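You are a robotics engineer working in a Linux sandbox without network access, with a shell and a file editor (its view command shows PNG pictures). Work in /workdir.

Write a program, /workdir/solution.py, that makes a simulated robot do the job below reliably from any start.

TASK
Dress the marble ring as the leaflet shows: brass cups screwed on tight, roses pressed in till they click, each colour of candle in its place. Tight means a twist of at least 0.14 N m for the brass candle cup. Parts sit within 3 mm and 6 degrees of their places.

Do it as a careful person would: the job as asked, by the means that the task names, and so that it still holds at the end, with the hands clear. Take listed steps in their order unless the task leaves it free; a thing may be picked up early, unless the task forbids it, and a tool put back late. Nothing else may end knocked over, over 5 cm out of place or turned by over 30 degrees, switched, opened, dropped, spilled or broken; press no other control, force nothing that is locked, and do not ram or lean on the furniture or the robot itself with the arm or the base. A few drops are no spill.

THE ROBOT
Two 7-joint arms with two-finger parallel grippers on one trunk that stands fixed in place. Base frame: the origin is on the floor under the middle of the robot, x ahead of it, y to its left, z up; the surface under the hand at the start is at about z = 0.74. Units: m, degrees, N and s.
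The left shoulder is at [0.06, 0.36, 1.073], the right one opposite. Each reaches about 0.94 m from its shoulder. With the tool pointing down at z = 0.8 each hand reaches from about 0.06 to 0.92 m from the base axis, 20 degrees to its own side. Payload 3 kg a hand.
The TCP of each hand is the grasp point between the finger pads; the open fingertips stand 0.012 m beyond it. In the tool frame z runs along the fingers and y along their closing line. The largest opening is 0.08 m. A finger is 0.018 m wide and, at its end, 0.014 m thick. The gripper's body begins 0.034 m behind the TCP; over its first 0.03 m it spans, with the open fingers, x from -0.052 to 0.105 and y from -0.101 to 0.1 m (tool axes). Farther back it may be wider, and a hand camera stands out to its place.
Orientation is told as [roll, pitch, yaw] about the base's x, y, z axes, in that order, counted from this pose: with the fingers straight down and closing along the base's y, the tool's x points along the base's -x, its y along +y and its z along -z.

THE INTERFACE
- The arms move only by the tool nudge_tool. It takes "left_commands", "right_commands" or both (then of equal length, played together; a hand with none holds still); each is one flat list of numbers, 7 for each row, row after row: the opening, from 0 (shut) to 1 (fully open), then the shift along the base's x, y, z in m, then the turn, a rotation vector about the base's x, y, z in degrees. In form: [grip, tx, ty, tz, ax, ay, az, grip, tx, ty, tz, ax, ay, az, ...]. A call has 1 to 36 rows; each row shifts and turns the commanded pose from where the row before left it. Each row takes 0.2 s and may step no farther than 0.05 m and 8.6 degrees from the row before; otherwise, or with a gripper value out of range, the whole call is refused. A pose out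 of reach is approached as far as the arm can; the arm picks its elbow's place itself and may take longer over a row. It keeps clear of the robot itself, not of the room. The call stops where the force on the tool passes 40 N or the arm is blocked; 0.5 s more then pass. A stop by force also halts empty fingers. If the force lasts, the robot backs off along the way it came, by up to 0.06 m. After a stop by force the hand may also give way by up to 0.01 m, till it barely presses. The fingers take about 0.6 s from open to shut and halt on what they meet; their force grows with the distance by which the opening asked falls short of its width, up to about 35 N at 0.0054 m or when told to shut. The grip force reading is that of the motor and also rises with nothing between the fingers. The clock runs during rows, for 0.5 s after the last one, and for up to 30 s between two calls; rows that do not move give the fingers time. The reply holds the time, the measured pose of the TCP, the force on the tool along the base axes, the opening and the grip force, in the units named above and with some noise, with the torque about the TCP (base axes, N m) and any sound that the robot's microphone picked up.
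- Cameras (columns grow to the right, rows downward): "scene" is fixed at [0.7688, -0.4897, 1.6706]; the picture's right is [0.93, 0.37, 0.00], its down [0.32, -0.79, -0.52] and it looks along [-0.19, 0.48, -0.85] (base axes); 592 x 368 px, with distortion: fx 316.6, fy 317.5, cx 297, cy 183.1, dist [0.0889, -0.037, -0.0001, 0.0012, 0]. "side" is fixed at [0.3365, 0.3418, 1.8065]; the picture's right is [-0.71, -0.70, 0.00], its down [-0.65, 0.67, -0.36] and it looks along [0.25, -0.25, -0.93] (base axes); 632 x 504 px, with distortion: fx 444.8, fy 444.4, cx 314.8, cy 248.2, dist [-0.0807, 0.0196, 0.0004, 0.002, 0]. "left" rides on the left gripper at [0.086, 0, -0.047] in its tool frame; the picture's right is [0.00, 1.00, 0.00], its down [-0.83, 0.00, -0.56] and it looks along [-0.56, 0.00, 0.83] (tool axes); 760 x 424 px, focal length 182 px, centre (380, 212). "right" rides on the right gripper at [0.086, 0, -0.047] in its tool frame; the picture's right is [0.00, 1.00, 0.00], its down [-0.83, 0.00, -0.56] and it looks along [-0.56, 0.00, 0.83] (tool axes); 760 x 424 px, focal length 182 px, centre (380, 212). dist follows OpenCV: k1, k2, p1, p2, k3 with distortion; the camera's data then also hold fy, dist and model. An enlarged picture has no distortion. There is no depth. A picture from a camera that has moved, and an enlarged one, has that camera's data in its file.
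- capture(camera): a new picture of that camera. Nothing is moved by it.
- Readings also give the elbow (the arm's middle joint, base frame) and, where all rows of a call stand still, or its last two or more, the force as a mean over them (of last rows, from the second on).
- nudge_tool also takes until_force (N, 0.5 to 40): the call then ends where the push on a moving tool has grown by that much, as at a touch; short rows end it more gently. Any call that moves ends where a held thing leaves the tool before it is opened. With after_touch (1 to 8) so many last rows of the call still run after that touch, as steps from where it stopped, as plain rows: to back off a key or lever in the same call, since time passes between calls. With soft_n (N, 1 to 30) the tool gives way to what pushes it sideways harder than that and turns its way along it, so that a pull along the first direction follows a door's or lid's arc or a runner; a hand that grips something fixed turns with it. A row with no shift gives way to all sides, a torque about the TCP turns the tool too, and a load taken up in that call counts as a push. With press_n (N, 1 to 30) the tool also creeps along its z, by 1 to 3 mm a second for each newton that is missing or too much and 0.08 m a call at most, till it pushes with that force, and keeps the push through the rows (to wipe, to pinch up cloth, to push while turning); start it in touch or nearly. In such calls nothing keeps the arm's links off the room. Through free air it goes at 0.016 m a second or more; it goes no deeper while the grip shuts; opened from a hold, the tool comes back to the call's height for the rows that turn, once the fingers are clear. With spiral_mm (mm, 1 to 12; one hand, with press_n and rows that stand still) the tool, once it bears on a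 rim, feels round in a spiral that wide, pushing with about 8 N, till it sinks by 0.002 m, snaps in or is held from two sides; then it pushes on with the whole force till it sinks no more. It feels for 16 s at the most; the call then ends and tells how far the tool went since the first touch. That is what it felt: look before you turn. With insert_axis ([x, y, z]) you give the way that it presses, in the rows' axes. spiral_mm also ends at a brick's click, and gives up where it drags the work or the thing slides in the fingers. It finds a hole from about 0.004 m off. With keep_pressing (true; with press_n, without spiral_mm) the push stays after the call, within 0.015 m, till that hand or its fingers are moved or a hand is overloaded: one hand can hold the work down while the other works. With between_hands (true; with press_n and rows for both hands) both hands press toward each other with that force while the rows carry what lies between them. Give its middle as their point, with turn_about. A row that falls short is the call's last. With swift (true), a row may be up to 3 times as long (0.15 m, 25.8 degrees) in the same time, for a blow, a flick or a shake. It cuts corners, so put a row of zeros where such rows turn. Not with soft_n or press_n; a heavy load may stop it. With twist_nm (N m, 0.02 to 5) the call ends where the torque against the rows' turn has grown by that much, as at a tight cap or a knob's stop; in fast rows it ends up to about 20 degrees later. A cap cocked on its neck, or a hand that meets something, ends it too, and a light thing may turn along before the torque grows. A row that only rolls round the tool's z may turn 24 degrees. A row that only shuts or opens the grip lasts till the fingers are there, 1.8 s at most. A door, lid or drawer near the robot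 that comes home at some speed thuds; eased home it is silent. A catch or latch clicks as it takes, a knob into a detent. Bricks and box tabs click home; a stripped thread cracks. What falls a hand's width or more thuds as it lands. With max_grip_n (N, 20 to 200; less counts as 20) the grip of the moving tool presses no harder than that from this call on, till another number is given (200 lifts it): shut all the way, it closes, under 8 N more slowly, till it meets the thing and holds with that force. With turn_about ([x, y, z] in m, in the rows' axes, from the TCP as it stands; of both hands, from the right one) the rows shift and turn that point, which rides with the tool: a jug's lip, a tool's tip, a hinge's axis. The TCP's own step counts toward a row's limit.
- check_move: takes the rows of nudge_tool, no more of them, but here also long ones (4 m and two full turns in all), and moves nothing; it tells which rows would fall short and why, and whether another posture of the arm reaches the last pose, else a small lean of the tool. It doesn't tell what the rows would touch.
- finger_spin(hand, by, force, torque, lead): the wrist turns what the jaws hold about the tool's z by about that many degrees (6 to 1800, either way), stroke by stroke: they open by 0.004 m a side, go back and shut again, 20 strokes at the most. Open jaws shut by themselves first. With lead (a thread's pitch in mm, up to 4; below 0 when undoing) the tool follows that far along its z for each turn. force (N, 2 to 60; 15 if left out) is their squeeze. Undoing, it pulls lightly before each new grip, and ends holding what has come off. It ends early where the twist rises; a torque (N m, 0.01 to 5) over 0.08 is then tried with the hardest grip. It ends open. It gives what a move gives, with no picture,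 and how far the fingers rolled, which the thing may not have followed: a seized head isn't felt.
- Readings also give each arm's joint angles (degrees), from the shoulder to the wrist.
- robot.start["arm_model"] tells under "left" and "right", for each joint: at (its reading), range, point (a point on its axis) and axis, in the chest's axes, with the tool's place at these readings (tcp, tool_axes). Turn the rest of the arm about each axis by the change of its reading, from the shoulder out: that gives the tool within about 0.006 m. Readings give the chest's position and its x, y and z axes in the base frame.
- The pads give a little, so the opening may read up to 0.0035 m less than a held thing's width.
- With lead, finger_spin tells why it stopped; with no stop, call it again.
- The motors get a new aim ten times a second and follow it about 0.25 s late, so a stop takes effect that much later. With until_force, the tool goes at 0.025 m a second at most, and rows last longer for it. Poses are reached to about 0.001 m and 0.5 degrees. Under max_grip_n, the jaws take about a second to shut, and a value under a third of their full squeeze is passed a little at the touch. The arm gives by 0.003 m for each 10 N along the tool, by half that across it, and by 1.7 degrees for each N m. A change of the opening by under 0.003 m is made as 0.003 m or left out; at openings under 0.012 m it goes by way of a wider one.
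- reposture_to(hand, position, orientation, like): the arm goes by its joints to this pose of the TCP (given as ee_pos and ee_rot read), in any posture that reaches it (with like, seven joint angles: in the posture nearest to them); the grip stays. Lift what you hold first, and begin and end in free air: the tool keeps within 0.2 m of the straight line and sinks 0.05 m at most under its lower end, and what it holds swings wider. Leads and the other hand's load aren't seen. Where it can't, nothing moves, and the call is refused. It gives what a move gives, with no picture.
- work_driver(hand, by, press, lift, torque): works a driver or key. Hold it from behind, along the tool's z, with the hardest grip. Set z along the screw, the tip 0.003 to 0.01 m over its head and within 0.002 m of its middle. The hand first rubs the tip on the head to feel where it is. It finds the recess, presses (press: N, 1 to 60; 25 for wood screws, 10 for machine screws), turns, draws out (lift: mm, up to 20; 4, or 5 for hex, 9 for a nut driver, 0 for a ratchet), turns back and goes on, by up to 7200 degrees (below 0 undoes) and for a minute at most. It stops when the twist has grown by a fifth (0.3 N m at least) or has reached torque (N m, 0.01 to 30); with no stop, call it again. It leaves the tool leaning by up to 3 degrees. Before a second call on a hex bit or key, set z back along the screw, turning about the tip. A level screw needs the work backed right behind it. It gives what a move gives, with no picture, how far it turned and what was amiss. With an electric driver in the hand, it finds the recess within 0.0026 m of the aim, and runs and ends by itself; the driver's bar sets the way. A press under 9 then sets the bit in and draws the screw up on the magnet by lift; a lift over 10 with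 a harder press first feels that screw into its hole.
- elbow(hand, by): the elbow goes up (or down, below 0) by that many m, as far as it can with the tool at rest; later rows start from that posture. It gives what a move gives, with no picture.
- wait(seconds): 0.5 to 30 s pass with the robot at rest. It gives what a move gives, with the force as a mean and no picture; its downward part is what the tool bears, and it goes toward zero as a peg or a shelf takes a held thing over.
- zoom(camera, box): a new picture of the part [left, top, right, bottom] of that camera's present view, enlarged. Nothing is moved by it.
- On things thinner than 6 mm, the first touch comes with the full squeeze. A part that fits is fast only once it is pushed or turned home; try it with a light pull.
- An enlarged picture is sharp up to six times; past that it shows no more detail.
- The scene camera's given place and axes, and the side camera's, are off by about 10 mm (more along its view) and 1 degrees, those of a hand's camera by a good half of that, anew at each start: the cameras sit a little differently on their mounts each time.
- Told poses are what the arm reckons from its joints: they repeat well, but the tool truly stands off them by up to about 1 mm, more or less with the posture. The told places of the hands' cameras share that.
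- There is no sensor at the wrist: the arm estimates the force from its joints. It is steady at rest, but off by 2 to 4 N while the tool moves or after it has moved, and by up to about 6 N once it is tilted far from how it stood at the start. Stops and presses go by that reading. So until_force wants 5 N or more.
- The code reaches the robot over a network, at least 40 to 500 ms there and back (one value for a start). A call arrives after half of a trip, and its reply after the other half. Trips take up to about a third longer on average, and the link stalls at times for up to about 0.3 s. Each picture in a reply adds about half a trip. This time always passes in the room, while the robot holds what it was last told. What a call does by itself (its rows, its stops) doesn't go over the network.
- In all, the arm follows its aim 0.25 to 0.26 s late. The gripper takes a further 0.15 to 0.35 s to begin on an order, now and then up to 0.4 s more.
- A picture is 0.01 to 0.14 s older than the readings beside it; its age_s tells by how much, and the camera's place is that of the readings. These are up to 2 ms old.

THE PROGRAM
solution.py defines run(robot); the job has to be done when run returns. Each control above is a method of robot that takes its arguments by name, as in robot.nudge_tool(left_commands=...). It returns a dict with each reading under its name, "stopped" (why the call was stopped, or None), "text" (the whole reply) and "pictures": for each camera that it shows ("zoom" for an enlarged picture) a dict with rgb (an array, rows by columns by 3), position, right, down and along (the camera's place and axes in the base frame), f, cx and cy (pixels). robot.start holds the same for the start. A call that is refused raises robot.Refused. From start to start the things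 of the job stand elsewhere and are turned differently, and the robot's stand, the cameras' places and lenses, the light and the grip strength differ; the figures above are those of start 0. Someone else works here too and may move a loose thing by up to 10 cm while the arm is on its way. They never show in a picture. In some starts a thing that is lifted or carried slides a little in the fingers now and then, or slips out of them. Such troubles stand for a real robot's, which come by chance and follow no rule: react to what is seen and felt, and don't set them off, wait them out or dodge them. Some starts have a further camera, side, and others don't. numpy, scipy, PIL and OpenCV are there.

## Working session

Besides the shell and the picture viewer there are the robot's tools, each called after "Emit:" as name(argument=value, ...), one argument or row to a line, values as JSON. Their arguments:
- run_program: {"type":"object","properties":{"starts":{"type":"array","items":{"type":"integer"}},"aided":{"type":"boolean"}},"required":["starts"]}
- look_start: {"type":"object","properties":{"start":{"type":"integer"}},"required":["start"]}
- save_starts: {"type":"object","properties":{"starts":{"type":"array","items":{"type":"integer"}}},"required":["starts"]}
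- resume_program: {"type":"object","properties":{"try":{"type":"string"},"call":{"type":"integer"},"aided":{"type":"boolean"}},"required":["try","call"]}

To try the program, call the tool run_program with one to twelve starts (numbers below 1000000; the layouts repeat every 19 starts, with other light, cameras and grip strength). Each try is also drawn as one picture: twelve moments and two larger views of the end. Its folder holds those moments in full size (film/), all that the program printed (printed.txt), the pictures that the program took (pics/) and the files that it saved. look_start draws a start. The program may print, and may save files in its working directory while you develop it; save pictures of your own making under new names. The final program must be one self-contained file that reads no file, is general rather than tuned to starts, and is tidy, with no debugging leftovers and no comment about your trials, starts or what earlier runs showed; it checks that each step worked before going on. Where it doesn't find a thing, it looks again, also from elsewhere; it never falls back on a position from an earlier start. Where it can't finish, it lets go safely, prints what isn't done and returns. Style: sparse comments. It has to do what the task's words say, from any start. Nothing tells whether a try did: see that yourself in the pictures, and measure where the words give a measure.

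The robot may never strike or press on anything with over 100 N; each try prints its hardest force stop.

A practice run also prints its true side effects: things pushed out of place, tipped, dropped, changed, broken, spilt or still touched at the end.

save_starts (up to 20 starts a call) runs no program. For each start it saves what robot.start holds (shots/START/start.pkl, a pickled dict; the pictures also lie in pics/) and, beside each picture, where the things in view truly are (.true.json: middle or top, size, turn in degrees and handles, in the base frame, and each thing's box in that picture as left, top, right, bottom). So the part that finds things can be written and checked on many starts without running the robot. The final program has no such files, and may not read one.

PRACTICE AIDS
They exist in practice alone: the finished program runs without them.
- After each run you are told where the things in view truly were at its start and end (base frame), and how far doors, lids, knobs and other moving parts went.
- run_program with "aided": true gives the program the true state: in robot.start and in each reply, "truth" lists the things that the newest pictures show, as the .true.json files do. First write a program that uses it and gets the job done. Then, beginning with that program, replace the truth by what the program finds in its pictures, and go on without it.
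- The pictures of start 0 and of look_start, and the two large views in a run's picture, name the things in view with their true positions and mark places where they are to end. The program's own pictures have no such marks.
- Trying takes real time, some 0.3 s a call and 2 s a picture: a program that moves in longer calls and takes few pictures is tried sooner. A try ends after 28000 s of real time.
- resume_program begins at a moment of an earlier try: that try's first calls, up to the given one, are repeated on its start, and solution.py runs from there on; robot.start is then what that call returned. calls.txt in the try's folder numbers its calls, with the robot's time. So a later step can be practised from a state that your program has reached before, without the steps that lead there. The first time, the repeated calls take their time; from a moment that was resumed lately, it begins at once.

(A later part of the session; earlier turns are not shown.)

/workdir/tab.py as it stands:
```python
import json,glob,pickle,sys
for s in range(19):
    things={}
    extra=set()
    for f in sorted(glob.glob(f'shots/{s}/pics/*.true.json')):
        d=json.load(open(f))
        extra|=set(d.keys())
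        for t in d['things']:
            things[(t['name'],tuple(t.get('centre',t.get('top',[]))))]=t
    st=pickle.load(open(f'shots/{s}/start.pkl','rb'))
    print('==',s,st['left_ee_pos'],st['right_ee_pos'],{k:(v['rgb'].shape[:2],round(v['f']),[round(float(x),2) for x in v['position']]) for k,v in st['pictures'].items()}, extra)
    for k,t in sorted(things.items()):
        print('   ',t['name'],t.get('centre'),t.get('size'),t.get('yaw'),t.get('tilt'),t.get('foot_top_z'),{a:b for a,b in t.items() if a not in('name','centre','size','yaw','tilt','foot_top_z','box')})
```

```bash
cd /workdir; python3 tab.py > tab.txt; grep -E "==|marble|leaflet|rack|block" tab.txt | sed -n 30,200p | cut -c1-150; echo; grep -vE "==" tab.txt | awk '{print $1,$2,$3}' | sed 's/\[.*//' | sort | uniq -c;  grep -v "==" tab.txt | grep -v " 0 \[" | head
```

```text
    rose rack [0.63, 0.2, 0.75] [0.22, 0.045, 0.02] -90.0 0 [0.74, 0.76] {}
== 8 [0.5727, 0.2407, 1.049] [0.4755, -0.2467, 1.0457] {'scene': ((368, 592), 391, [0.85, -0.39, 1.57]), 'right': ((424, 760), 182, [0.39, -0.25, 1.09
    candle block [0.631, -0.202, 0.757] [0.22, 0.055, 0.034] -91.0 0 [0.74, 0.774] {}
    marble ring [0.584, 0.04, 0.756] [0.207, 0.22, 0.032] -90.0 0 [0.74, 0.772] {}
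    rose rack [0.63, 0.3, 0.75] [0.22, 0.045, 0.02] -90.0 0 [0.74, 0.76] {}
== 9 [0.5794, 0.2366, 1.0417] [0.6417, -0.2659, 1.0343] {'scene': ((368, 592), 455, [0.35, -0.64, 1.48]), 'right': ((424, 760), 182, [0.56, -0.27, 1.0
    candle block [0.554, -0.165, 0.757] [0.22, 0.055, 0.034] -60.0 0 [0.74, 0.774] {}
    rose rack [0.68, 0.35, 0.75] [0.22, 0.045, 0.02] -90.0 0 [0.74, 0.76] {}
== 10 [0.4818, 0.0605, 0.9996] [0.4848, -0.3858, 1.0289] {'scene': ((368, 592), 484, [-0.07, -0.63, 1.37]), 'right': ((424, 760), 182, [0.4, -0.39, 1.
    candle block [0.614, -0.422, 0.757] [0.22, 0.055, 0.034] -93.0 0 [0.74, 0.774] {}
    marble ring [0.584, -0.11, 0.756] [0.207, 0.22, 0.032] -90.0 0 [0.74, 0.772] {}
    rose rack [0.63, 0.15, 0.75] [0.22, 0.045, 0.02] -90.0 0 [0.74, 0.76] {}
== 11 [0.6708, 0.111, 1.0504] [0.4469, -0.3635, 1.0275] {'scene': ((368, 592), 412, [0.41, 0.66, 1.48]), 'right': ((424, 760), 182, [0.36, -0.36, 1.08
    candle block [0.588, -0.312, 0.757] [0.22, 0.055, 0.034] -113.0 0 [0.74, 0.774] {}
    leaflet [0.848, -0.087, 0.873] [0.42, 0.193, 0.265] -86.0 0 [0.74, 1.005] {}
    rose rack [0.63, 0.2, 0.75] [0.22, 0.045, 0.02] -90.0 0 [0.74, 0.76] {}
== 12 [0.647, 0.1244, 1.0647] [0.4635, -0.3058, 1.0181] {'scene': ((368, 592), 484, [0.31, 0.98, 1.61]), 'right': ((424, 760), 182, [0.38, -0.31, 1.07
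    candle block [0.624, -0.323, 0.757] [0.22, 0.055, 0.034] -82.0 0 [0.74, 0.774] {}
    marble ring [0.634, -0.06, 0.756] [0.207, 0.22, 0.032] -90.0 0 [0.74, 0.772] {}
    rose rack [0.68, 0.2, 0.75] [0.22, 0.045, 0.02] -90.0 0 [0.74, 0.76] {}
== 13 [0.5879, -0.0095, 1.0066] [0.4576, -0.444, 1.0323] {'scene': ((368, 592), 405, [0.35, 0.65, 1.49]), 'right': ((424, 760), 182, [0.37, -0.44, 1.0
    leaflet [0.881, 0.052, 0.873] [0.42, 0.193, 0.265] -91.0 0 [0.74, 1.005] {}
    marble ring [0.634, -0.06, 0.756] [0.207, 0.22, 0.032] -90.0 0 [0.74, 0.772] {}
    rose rack [0.68, 0.2, 0.75] [0.22, 0.045, 0.02] -90.0 0 [0.74, 0.76] {}
== 14 [0.6472, 0.0388, 1.0578] [0.4909, -0.4156, 1.0415] {'scene': ((368, 592), 484, [0.4, 0.5, 1.46]), 'right': ((424, 760), 182, [0.4, -0.42, 1.09])
    candle block [0.688, -0.382, 0.757] [0.22, 0.055, 0.034] -91.0 0 [0.74, 0.774] {}
    marble ring [0.634, -0.11, 0.756] [0.207, 0.22, 0.032] -90.0 0 [0.74, 0.772] {}
    rose rack [0.68, 0.15, 0.75] [0.22, 0.045, 0.02] -90.0 0 [0.74, 0.76] {}
== 15 [0.5325, 0.2439, 1.073] [0.5721, -0.207, 1.0911] {'scene': ((368, 592), 484, [0.36, -0.72, 1.36]), 'right': ((424, 760), 182, [0.49, -0.21, 1.14
    candle block [0.73, -0.22, 0.757] [0.22, 0.055, 0.034] -90.0 0 [0.74, 0.774] {}
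    marble ring [0.684, 0.04, 0.756] [0.207, 0.22, 0.032] -90.0 0 [0.74, 0.772] {}
    rose rack [0.73, 0.3, 0.75] [0.22, 0.045, 0.02] -90.0 0 [0.74, 0.76] {}
== 16 [0.5444, 0.2021, 1.0883] [0.5052, -0.2787, 1.0462] {'scene': ((368, 592), 320, [0.9, 0.48, 1.64]), 'right': ((424, 760), 182, [0.42, -0.28, 1.09
    candle block [0.694, -0.253, 0.757] [0.22, 0.055, 0.034] -96.0 0 [0.74, 0.774] {}
    rose rack [0.73, 0.25, 0.75] [0.22, 0.045, 0.02] -90.0 0 [0.74, 0.76] {}
== 17 [0.4578, 0.237, 1.061] [0.5582, -0.2309, 1.0325] {'scene': ((368, 592), 341, [0.97, -0.62, 1.48]), 'right': ((424, 760), 182, [0.47, -0.23, 1.08
    candle block [0.715, -0.231, 0.757] [0.22, 0.055, 0.034] -115.0 0 [0.74, 0.774] {}
    marble ring [0.684, 0.04, 0.756] [0.207, 0.22, 0.032] -90.0 0 [0.74, 0.772] {}
== 18 [0.4804, 0.0623, 1.002] [0.4966, -0.4206, 1.0803] {'scene': ((368, 592), 325, [0.63, -0.54, 1.66]), 'right': ((424, 760), 182, [0.41, -0.42, 1.1
    marble ring [0.584, -0.06, 0.756] [0.207, 0.22, 0.032] -90.0 0 [0.74, 0.772] {}
    rose rack [0.63, 0.2, 0.75] [0.22, 0.045, 0.02] -90.0 0 [0.74, 0.76] {}

     76 brass candle cup
     16 candle block 
      8 cream centre candle
     19 green dinner candle
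      3 leaflet 
     14 marble ring 
     76 pink wax rose
     19 purple dinner candle
     19 red dinner candle
     18 rose rack 
     19 yellow dinner candle
     17 yellow wax cake
```

View /workdir/v/scene0.jpg

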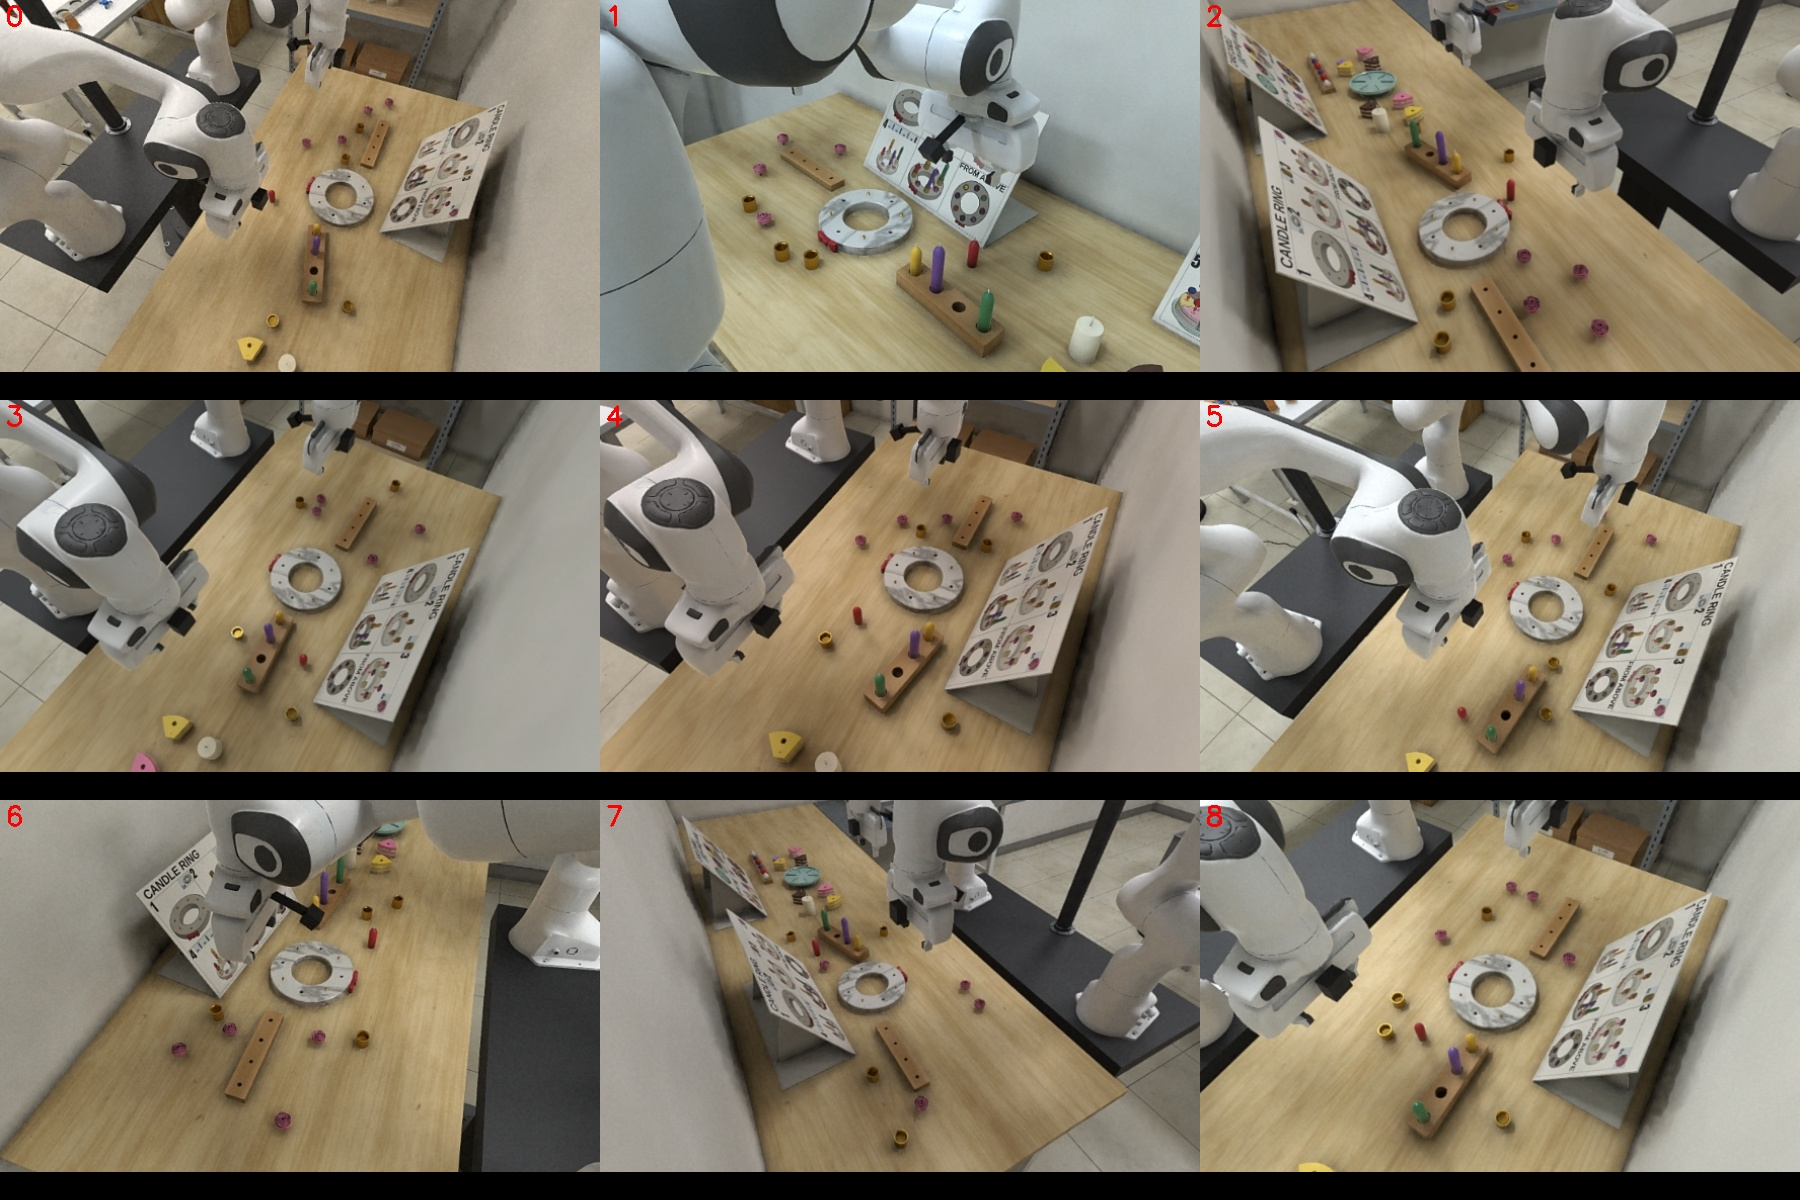

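View /workdir/v/left0.jpg

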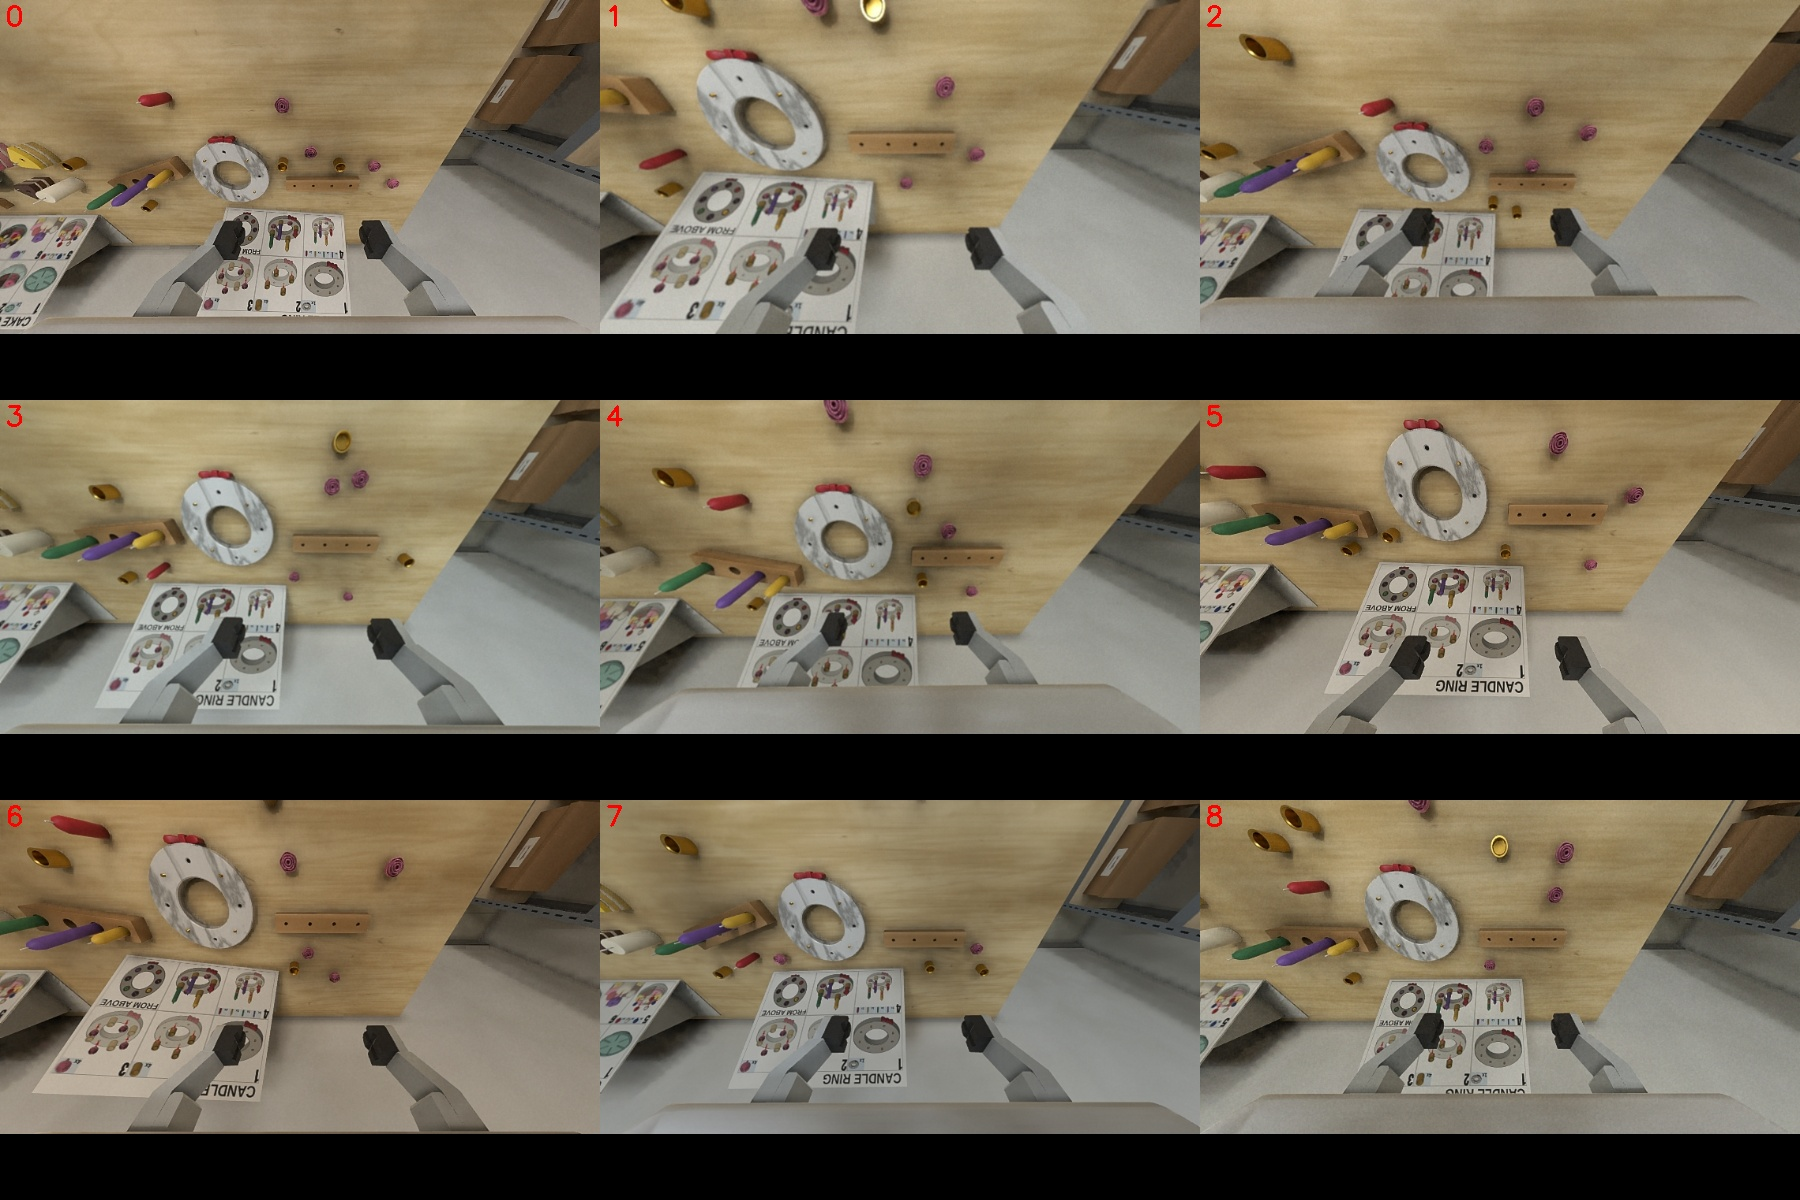

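```bash
cd /workdir; cat > solution.py <<'E'
import numpy as np, cv2, pickle
from scipy.spatial.transform import Rotation as Rot

def go(robot, hand, cur, p, grip=1.0, rv=(0,0,0)):
    d=np.array(p)-np.array(cur[hand+'_ee_pos'])
    n=int(max(np.ceil(np.linalg.norm(d)/0.04),np.ceil(np.linalg.norm(rv)/8),1))
    rows=[]
    for i in range(n): rows+= [grip,*(d/n),*(np.array(rv)/n)]
    return robot.nudge_tool(**{hand+'_commands':[float(x) for x in rows]})

def proj(c,p):
    d=np.array(p)-c['position']
    return np.array([c['cx']+c['f']*d@c['right']/(d@c['along']), c['cy']+c['f']*d@c['down']/(d@c['along'])])

def run(robot):
    s=robot.start
    print(s['truth'])
    r=go(robot,'left',s,[0.66,0.04,1.08])
    print(r['text'], r.keys())
    c=r['pictures']['left'] if 'left' in r['pictures'] else robot.capture(camera='left')['pictures']['left']
    for p,w in [((0.92,0.04,0.87),130),((0.684,0.04,0.76),100)]:
        u=proj(c,p)
        z=robot.zoom(camera='left',box=[int(u[0]-w),int(u[1]-w*0.7),int(u[0]+w),int(u[1]+w*0.7)])
        print(z['text'], {k:(v if k!='rgb' else v.shape) for k,v in z['pictures']['zoom'].items()})
    r=go(robot,'left',r,[0.66,0.04,1.02],rv=(0,-25,0))
    c=robot.capture(camera='left')['pictures']['left']
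    for p,w in [((0.92,0.04,0.87),150),((0.89,-0.09,0.80),50),((0.89,0.04,0.80),50),((0.89,0.17,0.80),50),((0.95,-0.09,0.92),55),((0.95,0.04,0.92),55),((0.95,0.17,0.92),55)]:
        u=proj(c,p)
        z=robot.zoom(camera='left',box=[int(u[0]-w),int(u[1]-w*0.8),int(u[0]+w),int(u[1]+w*0.8)])
        print({k:(v if k!='rgb' else v.shape) for k,v in z['pictures']['zoom'].items()})
    r=go(robot,'left',r,[0.45,0.197,0.80+0.08],rv=(0,25,0))
    r=go(robot,'left',r,[0.47,0.197,0.80])
    c=robot.capture(camera='left')['pictures']['left']
    for p,w in [((0.502,0.197,0.757),60),((0.615,0.26,0.757),32),((0.654,0.186,0.755),32),((0.64,0.04,0.76),70)]:
        u=proj(c,p)
        z=robot.zoom(camera='left',box=[int(u[0]-w),int(u[1]-w*0.8),int(u[0]+w),int(u[1]+w*0.8)])
        print({k:(v if k!='rgb' else v.shape) for k,v in z['pictures']['zoom'].items()})
    print(z['truth'])
E
```

```text
(no output)
```

Emit:
run_program(
  starts=[0],
  aided=true,
)

```text
start 0: the program ran to its end; ended at 12 s after 20 calls; force stops 0; side effects: none; picture: runs/003_start0/film.png
truly, at the start (base frame, m): red dinner candle middle [0.488, -0.057, 0.776], turned -133.0 degrees; yellow dinner candle middle [0.666, -0.12, 0.796], turned -72.0 degrees; green dinner candle middle [0.717, -0.28, 0.806], turned -72.0 degrees; purple dinner candle middle [0.683, -0.173, 0.816], turned -72.0 degrees; brass candle cup middle [0.654, 0.186, 0.755], turned 174.0 degrees; brass candle cup middle [0.657, 0.341, 0.755], turned -123.0 degrees; brass candle cup middle [0.649, -0.386, 0.755], turned -143.0 degrees; brass candle cup middle [0.818, -0.275, 0.755], turned 80.0 degrees; pink wax rose middle [0.721, 0.507, 0.757], turned 48.0 degrees; pink wax rose middle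 [0.659, 0.434, 0.757], turned 80.0 degrees; pink wax rose middle [0.502, 0.197, 0.757], turned 166.0 degrees; pink wax rose middle [0.615, 0.26, 0.757], turned -11.0 degrees; candle block middle [0.692, -0.2, 0.757], turned -72.0 degrees; rose rack middle [0.73, 0.3, 0.75], turned -90.0 degrees; yellow wax cake wedge middle [0.625, -0.465, 0.763], turned 110.0 degrees; marble ring middle [0.684, 0.04, 0.756], turned -90.0 degrees
truly, at the end (base frame, m): red dinner candle middle [0.488, -0.057, 0.776], turned -133.0 degrees; yellow dinner candle middle [0.666, -0.12, 0.796], turned -72.0 degrees; green dinner candle middle [0.717, -0.28, 0.806], turned -72.0 degrees; purple dinner candle middle [0.683, -0.173, 0.816], turned -72.0 degrees; brass candle cup middle [0.654, 0.186, 0.755], turned 174.0 degrees; brass candle cup middle [0.657, 0.341, 0.755], turned -123.0 degrees; brass candle cup middle [0.649, -0.386, 0.755], turned -143.0 degrees; brass candle cup middle [0.818, -0.275, 0.755], turned 80.0 degrees; pink wax rose middle [0.721, 0.507, 0.757], turned 48.0 degrees; pink wax rose middle [0.659, 0.434, 0.757], turned 80.0 degrees; pink wax rose middle [0.502, 0.197, 0.757], turned 166.0 degrees; pink wax rose middle [0.615, 0.26, 0.757], turned -11.0 degrees; marble ring middle [0.684, 0.04, 0.756], turned -90.0 degrees; rose rack middle [0.73, 0.3, 0.75], turned -90.0 degrees; candle block middle [0.692, -0.2, 0.757], turned -72.0 degrees; yellow wax cake wedge middle [0.625, -0.465, 0.763], turned 110.0 degrees
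), 'down': array([ 0.8276, -0.0011,  0.5613]), 'along': array([ 0.5612, -0.004 , -0.8276]), 'f': 691.0, 'cx': 883.5, 'cy': -306.6, 'age_s': 0.034, 'rgb': (424, 760, 3)}
[{'name': 'red dinner candle', 'centre': [0.488, -0.057, 0.776], 'size': [0.021, 0.021, 0.073], 'yaw': -133.0, 'tilt': 0, 'foot_top_z': [0.74, 0.813]}, {'name': 'yellow dinner candle', 'centre': [0.666, -0.12, 0.796], 'size': [0.021, 0.021, 0.093], 'yaw': -72.0, 'tilt': 0, 'foot_top_z': [0.75, 0.843]}, {'name': 'green dinner candle', 'centre': [0.717, -0.28, 0.806], 'size': [0.021, 0.021, 0.113], 'yaw': -72.0, 'tilt': 0, 'foot_top_z': [0.75, 0.863]}, {'name': 'purple dinner candle', 'centre': [0.683, -0.173, 0.816], 'size': [0.021, 0.021, 0.133], 'yaw': -72.0, 'tilt': 0, 'foot_top_z': [0.75, 0.883]}, {'name': 'brass candle cup', 'centre': [0.654, 0.186, 0.755], 'size': [0.03, 0.03, 0.03], 'yaw': 174.0, 'tilt': 0, 'foot_top_z': [0.74, 0.77]}, {'name': 'brass candle cup', 'centre': [0.657, 0.341, 0.755], 'size': [0.03, 0.03, 0.03], 'yaw': -123.0, 'tilt': 0, 'foot_top_z': [0.74, 0.77]}, {'name': 'brass candle cup', 'centre': [0.649, -0.386, 0.755], 'size': [0.03, 0.03, 0.03], 'yaw': -143.0, 'tilt': 0, 'foot_top_z': [0.74, 0.77]}, {'name': 'brass candle cup', 'centre': [0.818, -0.275, 0.755], 'size': [0.03, 0.03, 0.03], 'yaw': 80.0, 'tilt': 0, 'foot_top_z': [0.74, 0.77]}, {'name': 'pink wax rose', 'centre': [0.721, 0.507, 0.757], 'size': [0.031, 0.03, 0.034], 'yaw': 48.0, 'tilt': 0, 'foot_top_z': [0.74, 0.774]}, {'name': 'pink wax rose', 'centre': [0.659, 0.434, 0.757], 'size': [0.031, 0.03, 0.034], 'yaw': 80.0, 'tilt': 0, 'foot_top_z': [0.74, 0.774]}, {'name': 'pink wax rose', 'centre': [0.502, 0.197, 0.757], 'size': [0.031, 0.03, 0.034], 'yaw': 166.0, 'tilt': 0, 'foot_top_z': [0.74, 0.774]}, {'name': 'pink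 wax rose', 'centre': [0.615, 0.26, 0.757], 'size': [0.031, 0.03, 0.034], 'yaw': -11.0, 'tilt': 0, 'foot_top_z': [0.74, 0.774]}, {'name': 'marble ring', 'centre': [0.684, 0.04, 0.756], 'size': [0.207, 0.22, 0.032], 'yaw': -90.0, 'tilt': 0, 'foot_top_z': [0.74, 0.772]}, {'name': 'rose rack', 'centre': [0.73, 0.3, 0.75], 'size': [0.22, 0.045, 0.02], 'yaw': -90.0, 'tilt': 0, 'foot_top_z': [0.74, 0.76]}, {'name': 'candle block', 'centre': [0.692, -0.2, 0.757], 'size': [0.22, 0.055, 0.034], 'yaw': -72.0, 'tilt': 0, 'foot_top_z': [0.74, 0.774]}, {'name': 'yellow wax cake wedge', 'centre': [0.625, -0.465, 0.763], 'size': [0.048, 0.066, 0.047], 'yaw': 110.0, 'tilt': 0, 'foot_top_z': [0.74, 0.787]}]
```

```bash
cd /workdir/runs/003_start0; ls . pics; cat calls.txt | cut -c1-200; cut -c1-400 printed.txt | head -60
```

```text
.:
calls.txt
film
film.png
pics
printed.txt
solution.py

pics:
000_left.json
000_left.png
000_right.json
000_right.png
000_scene.json
000_scene.png
000_side.json
000_side.png
002_left.json
002_left.png
003_zoom.json
003_zoom.png
004_zoom.json
004_zoom.png
006_left.json
006_left.png
007_zoom.json
007_zoom.png
008_zoom.json
008_zoom.png
009_zoom.json
009_zoom.png
011_zoom.json
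011_zoom.png
012_zoom.json
012_zoom.png
013_zoom.json
013_zoom.png
014_zoom.json
014_zoom.png
018_left.json
018_left.png
019_zoom.json
019_zoom.png
020_zoom.json
020_zoom.png
021_zoom.json
021_zoom.png
022_zoom.json
022_zoom.png
1 1.9 s nudge_tool
2 2.0 s capture
3 2.4 s zoom
4 2.6 s zoom
5 4.2 s nudge_tool
6 4.4 s capture
7 4.7 s zoom
8 5.0 s zoom
9 5.3 s zoom
10 5.6 s zoom
11 5.9 s zoom
12 6.2 s zoom
13 6.5 s zoom
14 8.9 s nudge_tool
15 10.5 s nudge_tool
16 10.7 s capture
17 11.0 s zoom
18 11.3 s zoom
19 11.6 s zoom
20 11.9 s zoom
[{'name': 'red dinner candle', 'centre': [0.488, -0.057, 0.776], 'size': [0.021, 0.021, 0.073], 'yaw': -133.0, 'tilt': 0, 'foot_top_z': [0.74, 0.813]}, {'name': 'yellow dinner candle', 'centre': [0.666, -0.12, 0.796], 'size': [0.021, 0.021, 0.093], 'yaw': -72.0, 'tilt': 0, 'foot_top_z': [0.75, 0.843]}, {'name': 'green dinner candle', 'centre': [0.717, -0.28, 0.806], 'size': [0.021, 0.021, 0.113], 
time_s: 1.9
left_ee_pos: [0.6604, 0.04, 1.0809]
left_ee_rot: [0.1, 0.1, 0.0]
left_ft_force: [-0.3, -0.4, -0.1]
left_torque: [0.04, 0.04, 0.01]
left_opening: 0.0799
left_grasp_force: 0.0
left_joint angles: [18.0, 24.2, 12.5, 84.3, -5.4, 72.3, 31.2]
left_elbow: [0.2481, 0.2801, 1.3279]
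right_ee_pos: [0.5224, -0.2233, 1.0234]
right_ee_rot: [0.0, 0.0, 0.0]
right_ft_force: [0.0, -0.1, 1.1]
right_torque: [0.04, 0.12, -0.01]
right_opening: 0.0799
right_grasp_force: 0.0
right_joint angles: [10.9, -7.8, 5.4, 135.1, 0.9, 52.7, 15.7]
right_elbow: [0.096, -0.3448, 1.3971]
left joints allow a turn about the tool's z of: [250.0, -90.0]
chest position: [-0.0003, 0.0001, 1.0729]
chest axes: [[1.0, 0.0, 0.0003], [0.0, 1.0, -0.0002], [-0.0003, 0.0002, 1.0]] dict_keys(['stopped', 'text', 'time_s', 'left_ee_pos', 'left_ee_rot', 'left_ft_force', 'left_torque', 'left_opening', 'left_grasp_force', 'left_joint angles', 'left_elbow', 'right_ee_pos', 'right_ee_rot', 'right_ft_force', 'right_torque', 'right_opening', 'right_grasp_force', 'right_joint angles', 'right_elbow', "left jo
2.33 times; it has an f, cx and cy of its own {'position': array([0.575 , 0.0404, 1.1269]), 'right': array([-0.e+00,  1.e+00,  1.e-04]), 'down': array([8.271e-01, 1.000e-04, 5.621e-01]), 'along': array([ 0.5621,  0.    , -0.8271]), 'f': 425.2, 'cx': 382.3, 'cy': 65.2, 'age_s': 0.022, 'rgb': (424, 760, 3)}
3.03 times; it has an f, cx and cy of its own {'position': array([0.575 , 0.0405, 1.1268]), 'right': array([-0.,  1., -0.]), 'down': array([8.271e-01, 1.000e-04, 5.621e-01]), 'along': array([ 0.5621,  0.    , -0.8271]), 'f': 552.8, 'cx': 383.0, 'cy': 387.7, 'age_s': 0.013, 'rgb': (424, 760, 3)}
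{'position': array([0.5625, 0.0401, 1.0254]), 'right': array([2.4e-03, 1.0e+00, 2.0e-04]), 'down': array([ 0.5151, -0.0014,  0.8572]), 'along': array([ 0.8571, -0.002 , -0.5151]), 'f': 322.5, 'cx': 380.0, 'cy': 169.6, 'age_s': 0.045, 'rgb': (424, 760, 3)}
{'position': array([0.5625, 0.0401, 1.0255]), 'right': array([2.3e-03, 1.0e+00, 1.0e-04]), 'down': array([ 0.5152, -0.0013,  0.8571]), 'along': array([ 0.8571, -0.002 , -0.5152]), 'f': 967.4, 'cx': 698.0, 'cy': 275.6, 'age_s': 0.026, 'rgb': (424, 760, 3)}
{'position': array([0.5626, 0.0401, 1.0255]), 'right': array([2.3e-03, 1.0e+00, 2.0e-04]), 'down': array([ 0.5153, -0.0012,  0.8571]), 'along': array([ 0.8571, -0.0019, -0.5153]), 'f': 967.4, 'cx': 380.0, 'cy': 275.6, 'age_s': 0.017, 'rgb': (424, 760, 3)}
{'position': array([0.5626, 0.0401, 1.0255]), 'right': array([2.2e-03, 1.0e+00, 2.0e-04]), 'down': array([ 0.5153, -0.0012,  0.857 ]), 'along': array([ 0.857 , -0.0019, -0.5153]), 'f': 967.4, 'cx': 62.0, 'cy': 275.6, 'age_s': 0.041, 'rgb': (424, 760, 3)}
{'position': array([0.5626, 0.0401, 1.0255]), 'right': array([2.3e-03, 1.0e+00, 2.0e-04]), 'down': array([ 0.5153, -0.0013,  0.857 ]), 'along': array([ 0.857 , -0.0019, -0.5153]), 'f': 879.4, 'cx': 678.7, 'cy': -33.7, 'age_s': 0.032, 'rgb': (424, 760, 3)}
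{'position': array([0.5626, 0.0401, 1.0255]), 'right': array([2.3e-03, 1.0e+00, 2.0e-04]), 'down': array([ 0.5153, -0.0013,  0.857 ]), 'along': array([ 0.857 , -0.0019, -0.5153]), 'f': 879.4, 'cx': 380.0, 'cy': -33.7, 'age_s': 0.019, 'rgb': (424, 760, 3)}
{'position': array([0.5626, 0.0401, 1.0255]), 'right': array([2.3e-03, 1.0e+00, 2.0e-04]), 'down': array([ 0.5153, -0.0013,  0.857 ]), 'along': array([ 0.857 , -0.0019, -0.5153]), 'f': 879.4, 'cx': 86.1, 'cy': -33.7, 'age_s': 0.04, 'rgb': (424, 760, 3)}
{'position': array([0.3845, 0.1972, 0.8466]), 'right': array([ 0.003 ,  1.    , -0.0027]), 'down': array([ 0.8275, -0.001 ,  0.5614]), 'along': array([ 0.5614, -0.004 , -0.8275]), 'f': 806.1, 'cx': 380.0, 'cy': -53.0, 'age_s': 0.038, 'rgb': (424, 760, 3)}
{'position': array([0.3845, 0.1972, 0.8466]), 'right': array([ 0.0031,  1.    , -0.0026]), 'down': array([ 0.8276, -0.0011,  0.5613]), 'along': array([ 0.5613, -0.004 , -0.8276]), 'f': 1517.4, 'cx': -93.9, 'cy': -831.4, 'age_s': 0.019, 'rgb': (424, 760, 3)}
{'position': array([0.3845, 0.1972, 0.8466]), 'right': array([ 0.0031,  1.    , -0.0026]), 'down': array([ 0.8276, -0.0011,  0.5612]), 'along': array([ 0.5612, -0.004 , -0.8276]), 'f': 1517.4, 'cx': 454.8, 'cy': -931.1, 'age_s': 0.02, 'rgb': (424, 760, 3)}
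{'position': array([0.3845, 0.1972, 0.8466]), 'right': array([ 0.0031,  1.    , -0.0026]), 'down': array([ 0.8276, -0.0011,  0.5613]), 'along': array([ 0.5612, -0.004 , -0.8276]), 'f': 691.0, 'cx': 883.5, 'cy': -306.6, 'age_s': 0.034, 'rgb': (424, 760, 3)}
[{'name': 'red dinner candle', 'centre': [0.488, -0.057, 0.776], 'size': [0.021, 0.021, 0.073], 'yaw': -133.0, 'tilt': 0, 'foot_top_z': [0.74, 0.813]}, {'name': 'yellow dinner candle', 'centre': [0.666, -0.12, 0.796], 'size': [0.021, 0.021, 0.093], 'yaw': -72.0, 'tilt': 0, 'foot_top_z': [0.75, 0.843]}, {'name': 'green dinner candle', 'centre': [0.717, -0.28, 0.806], 'size': [0.021, 0.021, 0.113], 
```

```bash
cd /workdir; cat > mont.py <<'E'
import sys,cv2,numpy as np
# usage: mont.py out cols [-r] [-s scale] files...
a=sys.argv[1:]; out=a.pop(0); cols=int(a.pop(0)); rot=False; sc=1
while a[0] in('-r','-s'):
    o=a.pop(0)
    if o=='-r': rot=True
    else: sc=float(a.pop(0))
ims=[]
for f in a:
    im=cv2.imread(f)
    if rot: im=np.ascontiguousarray(im[::-1,::-1])
    if sc!=1: im=cv2.resize(im,None,fx=sc,fy=sc,interpolation=cv2.INTER_AREA if sc<1 else cv2.INTER_CUBIC)
    cv2.putText(im,f.split('/')[-1][:-4],(4,16),0,0.5,(0,0,255),1)
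    ims.append(im)
H=max(i.shape[0] for i in ims);W=max(i.shape[1] for i in ims)
rows=(len(ims)+cols-1)//cols
g=np.zeros((rows*H,cols*W,3),np.uint8)
for k,im in enumerate(ims): g[k//cols*H:k//cols*H+im.shape[0],k%cols*W:k%cols*W+im.shape[1]]=im
cv2.imwrite(out,g)
E
P=runs/003_start0/pics; python3 mont.py v/a.jpg 2 -r $P/007_zoom.png $P/004_zoom.png $P/008_zoom.png $P/009_zoom.png;  python3 mont.py v/b.jpg 2 -r $P/011_zoom.png $P/012_zoom.png $P/013_zoom.png $P/014_zoom.png; python3 mont.py v/c.jpg 2 -r $P/019_zoom.png $P/020_zoom.png $P/021_zoom.png $P/022_zoom.png
```

```text
(no output)
```

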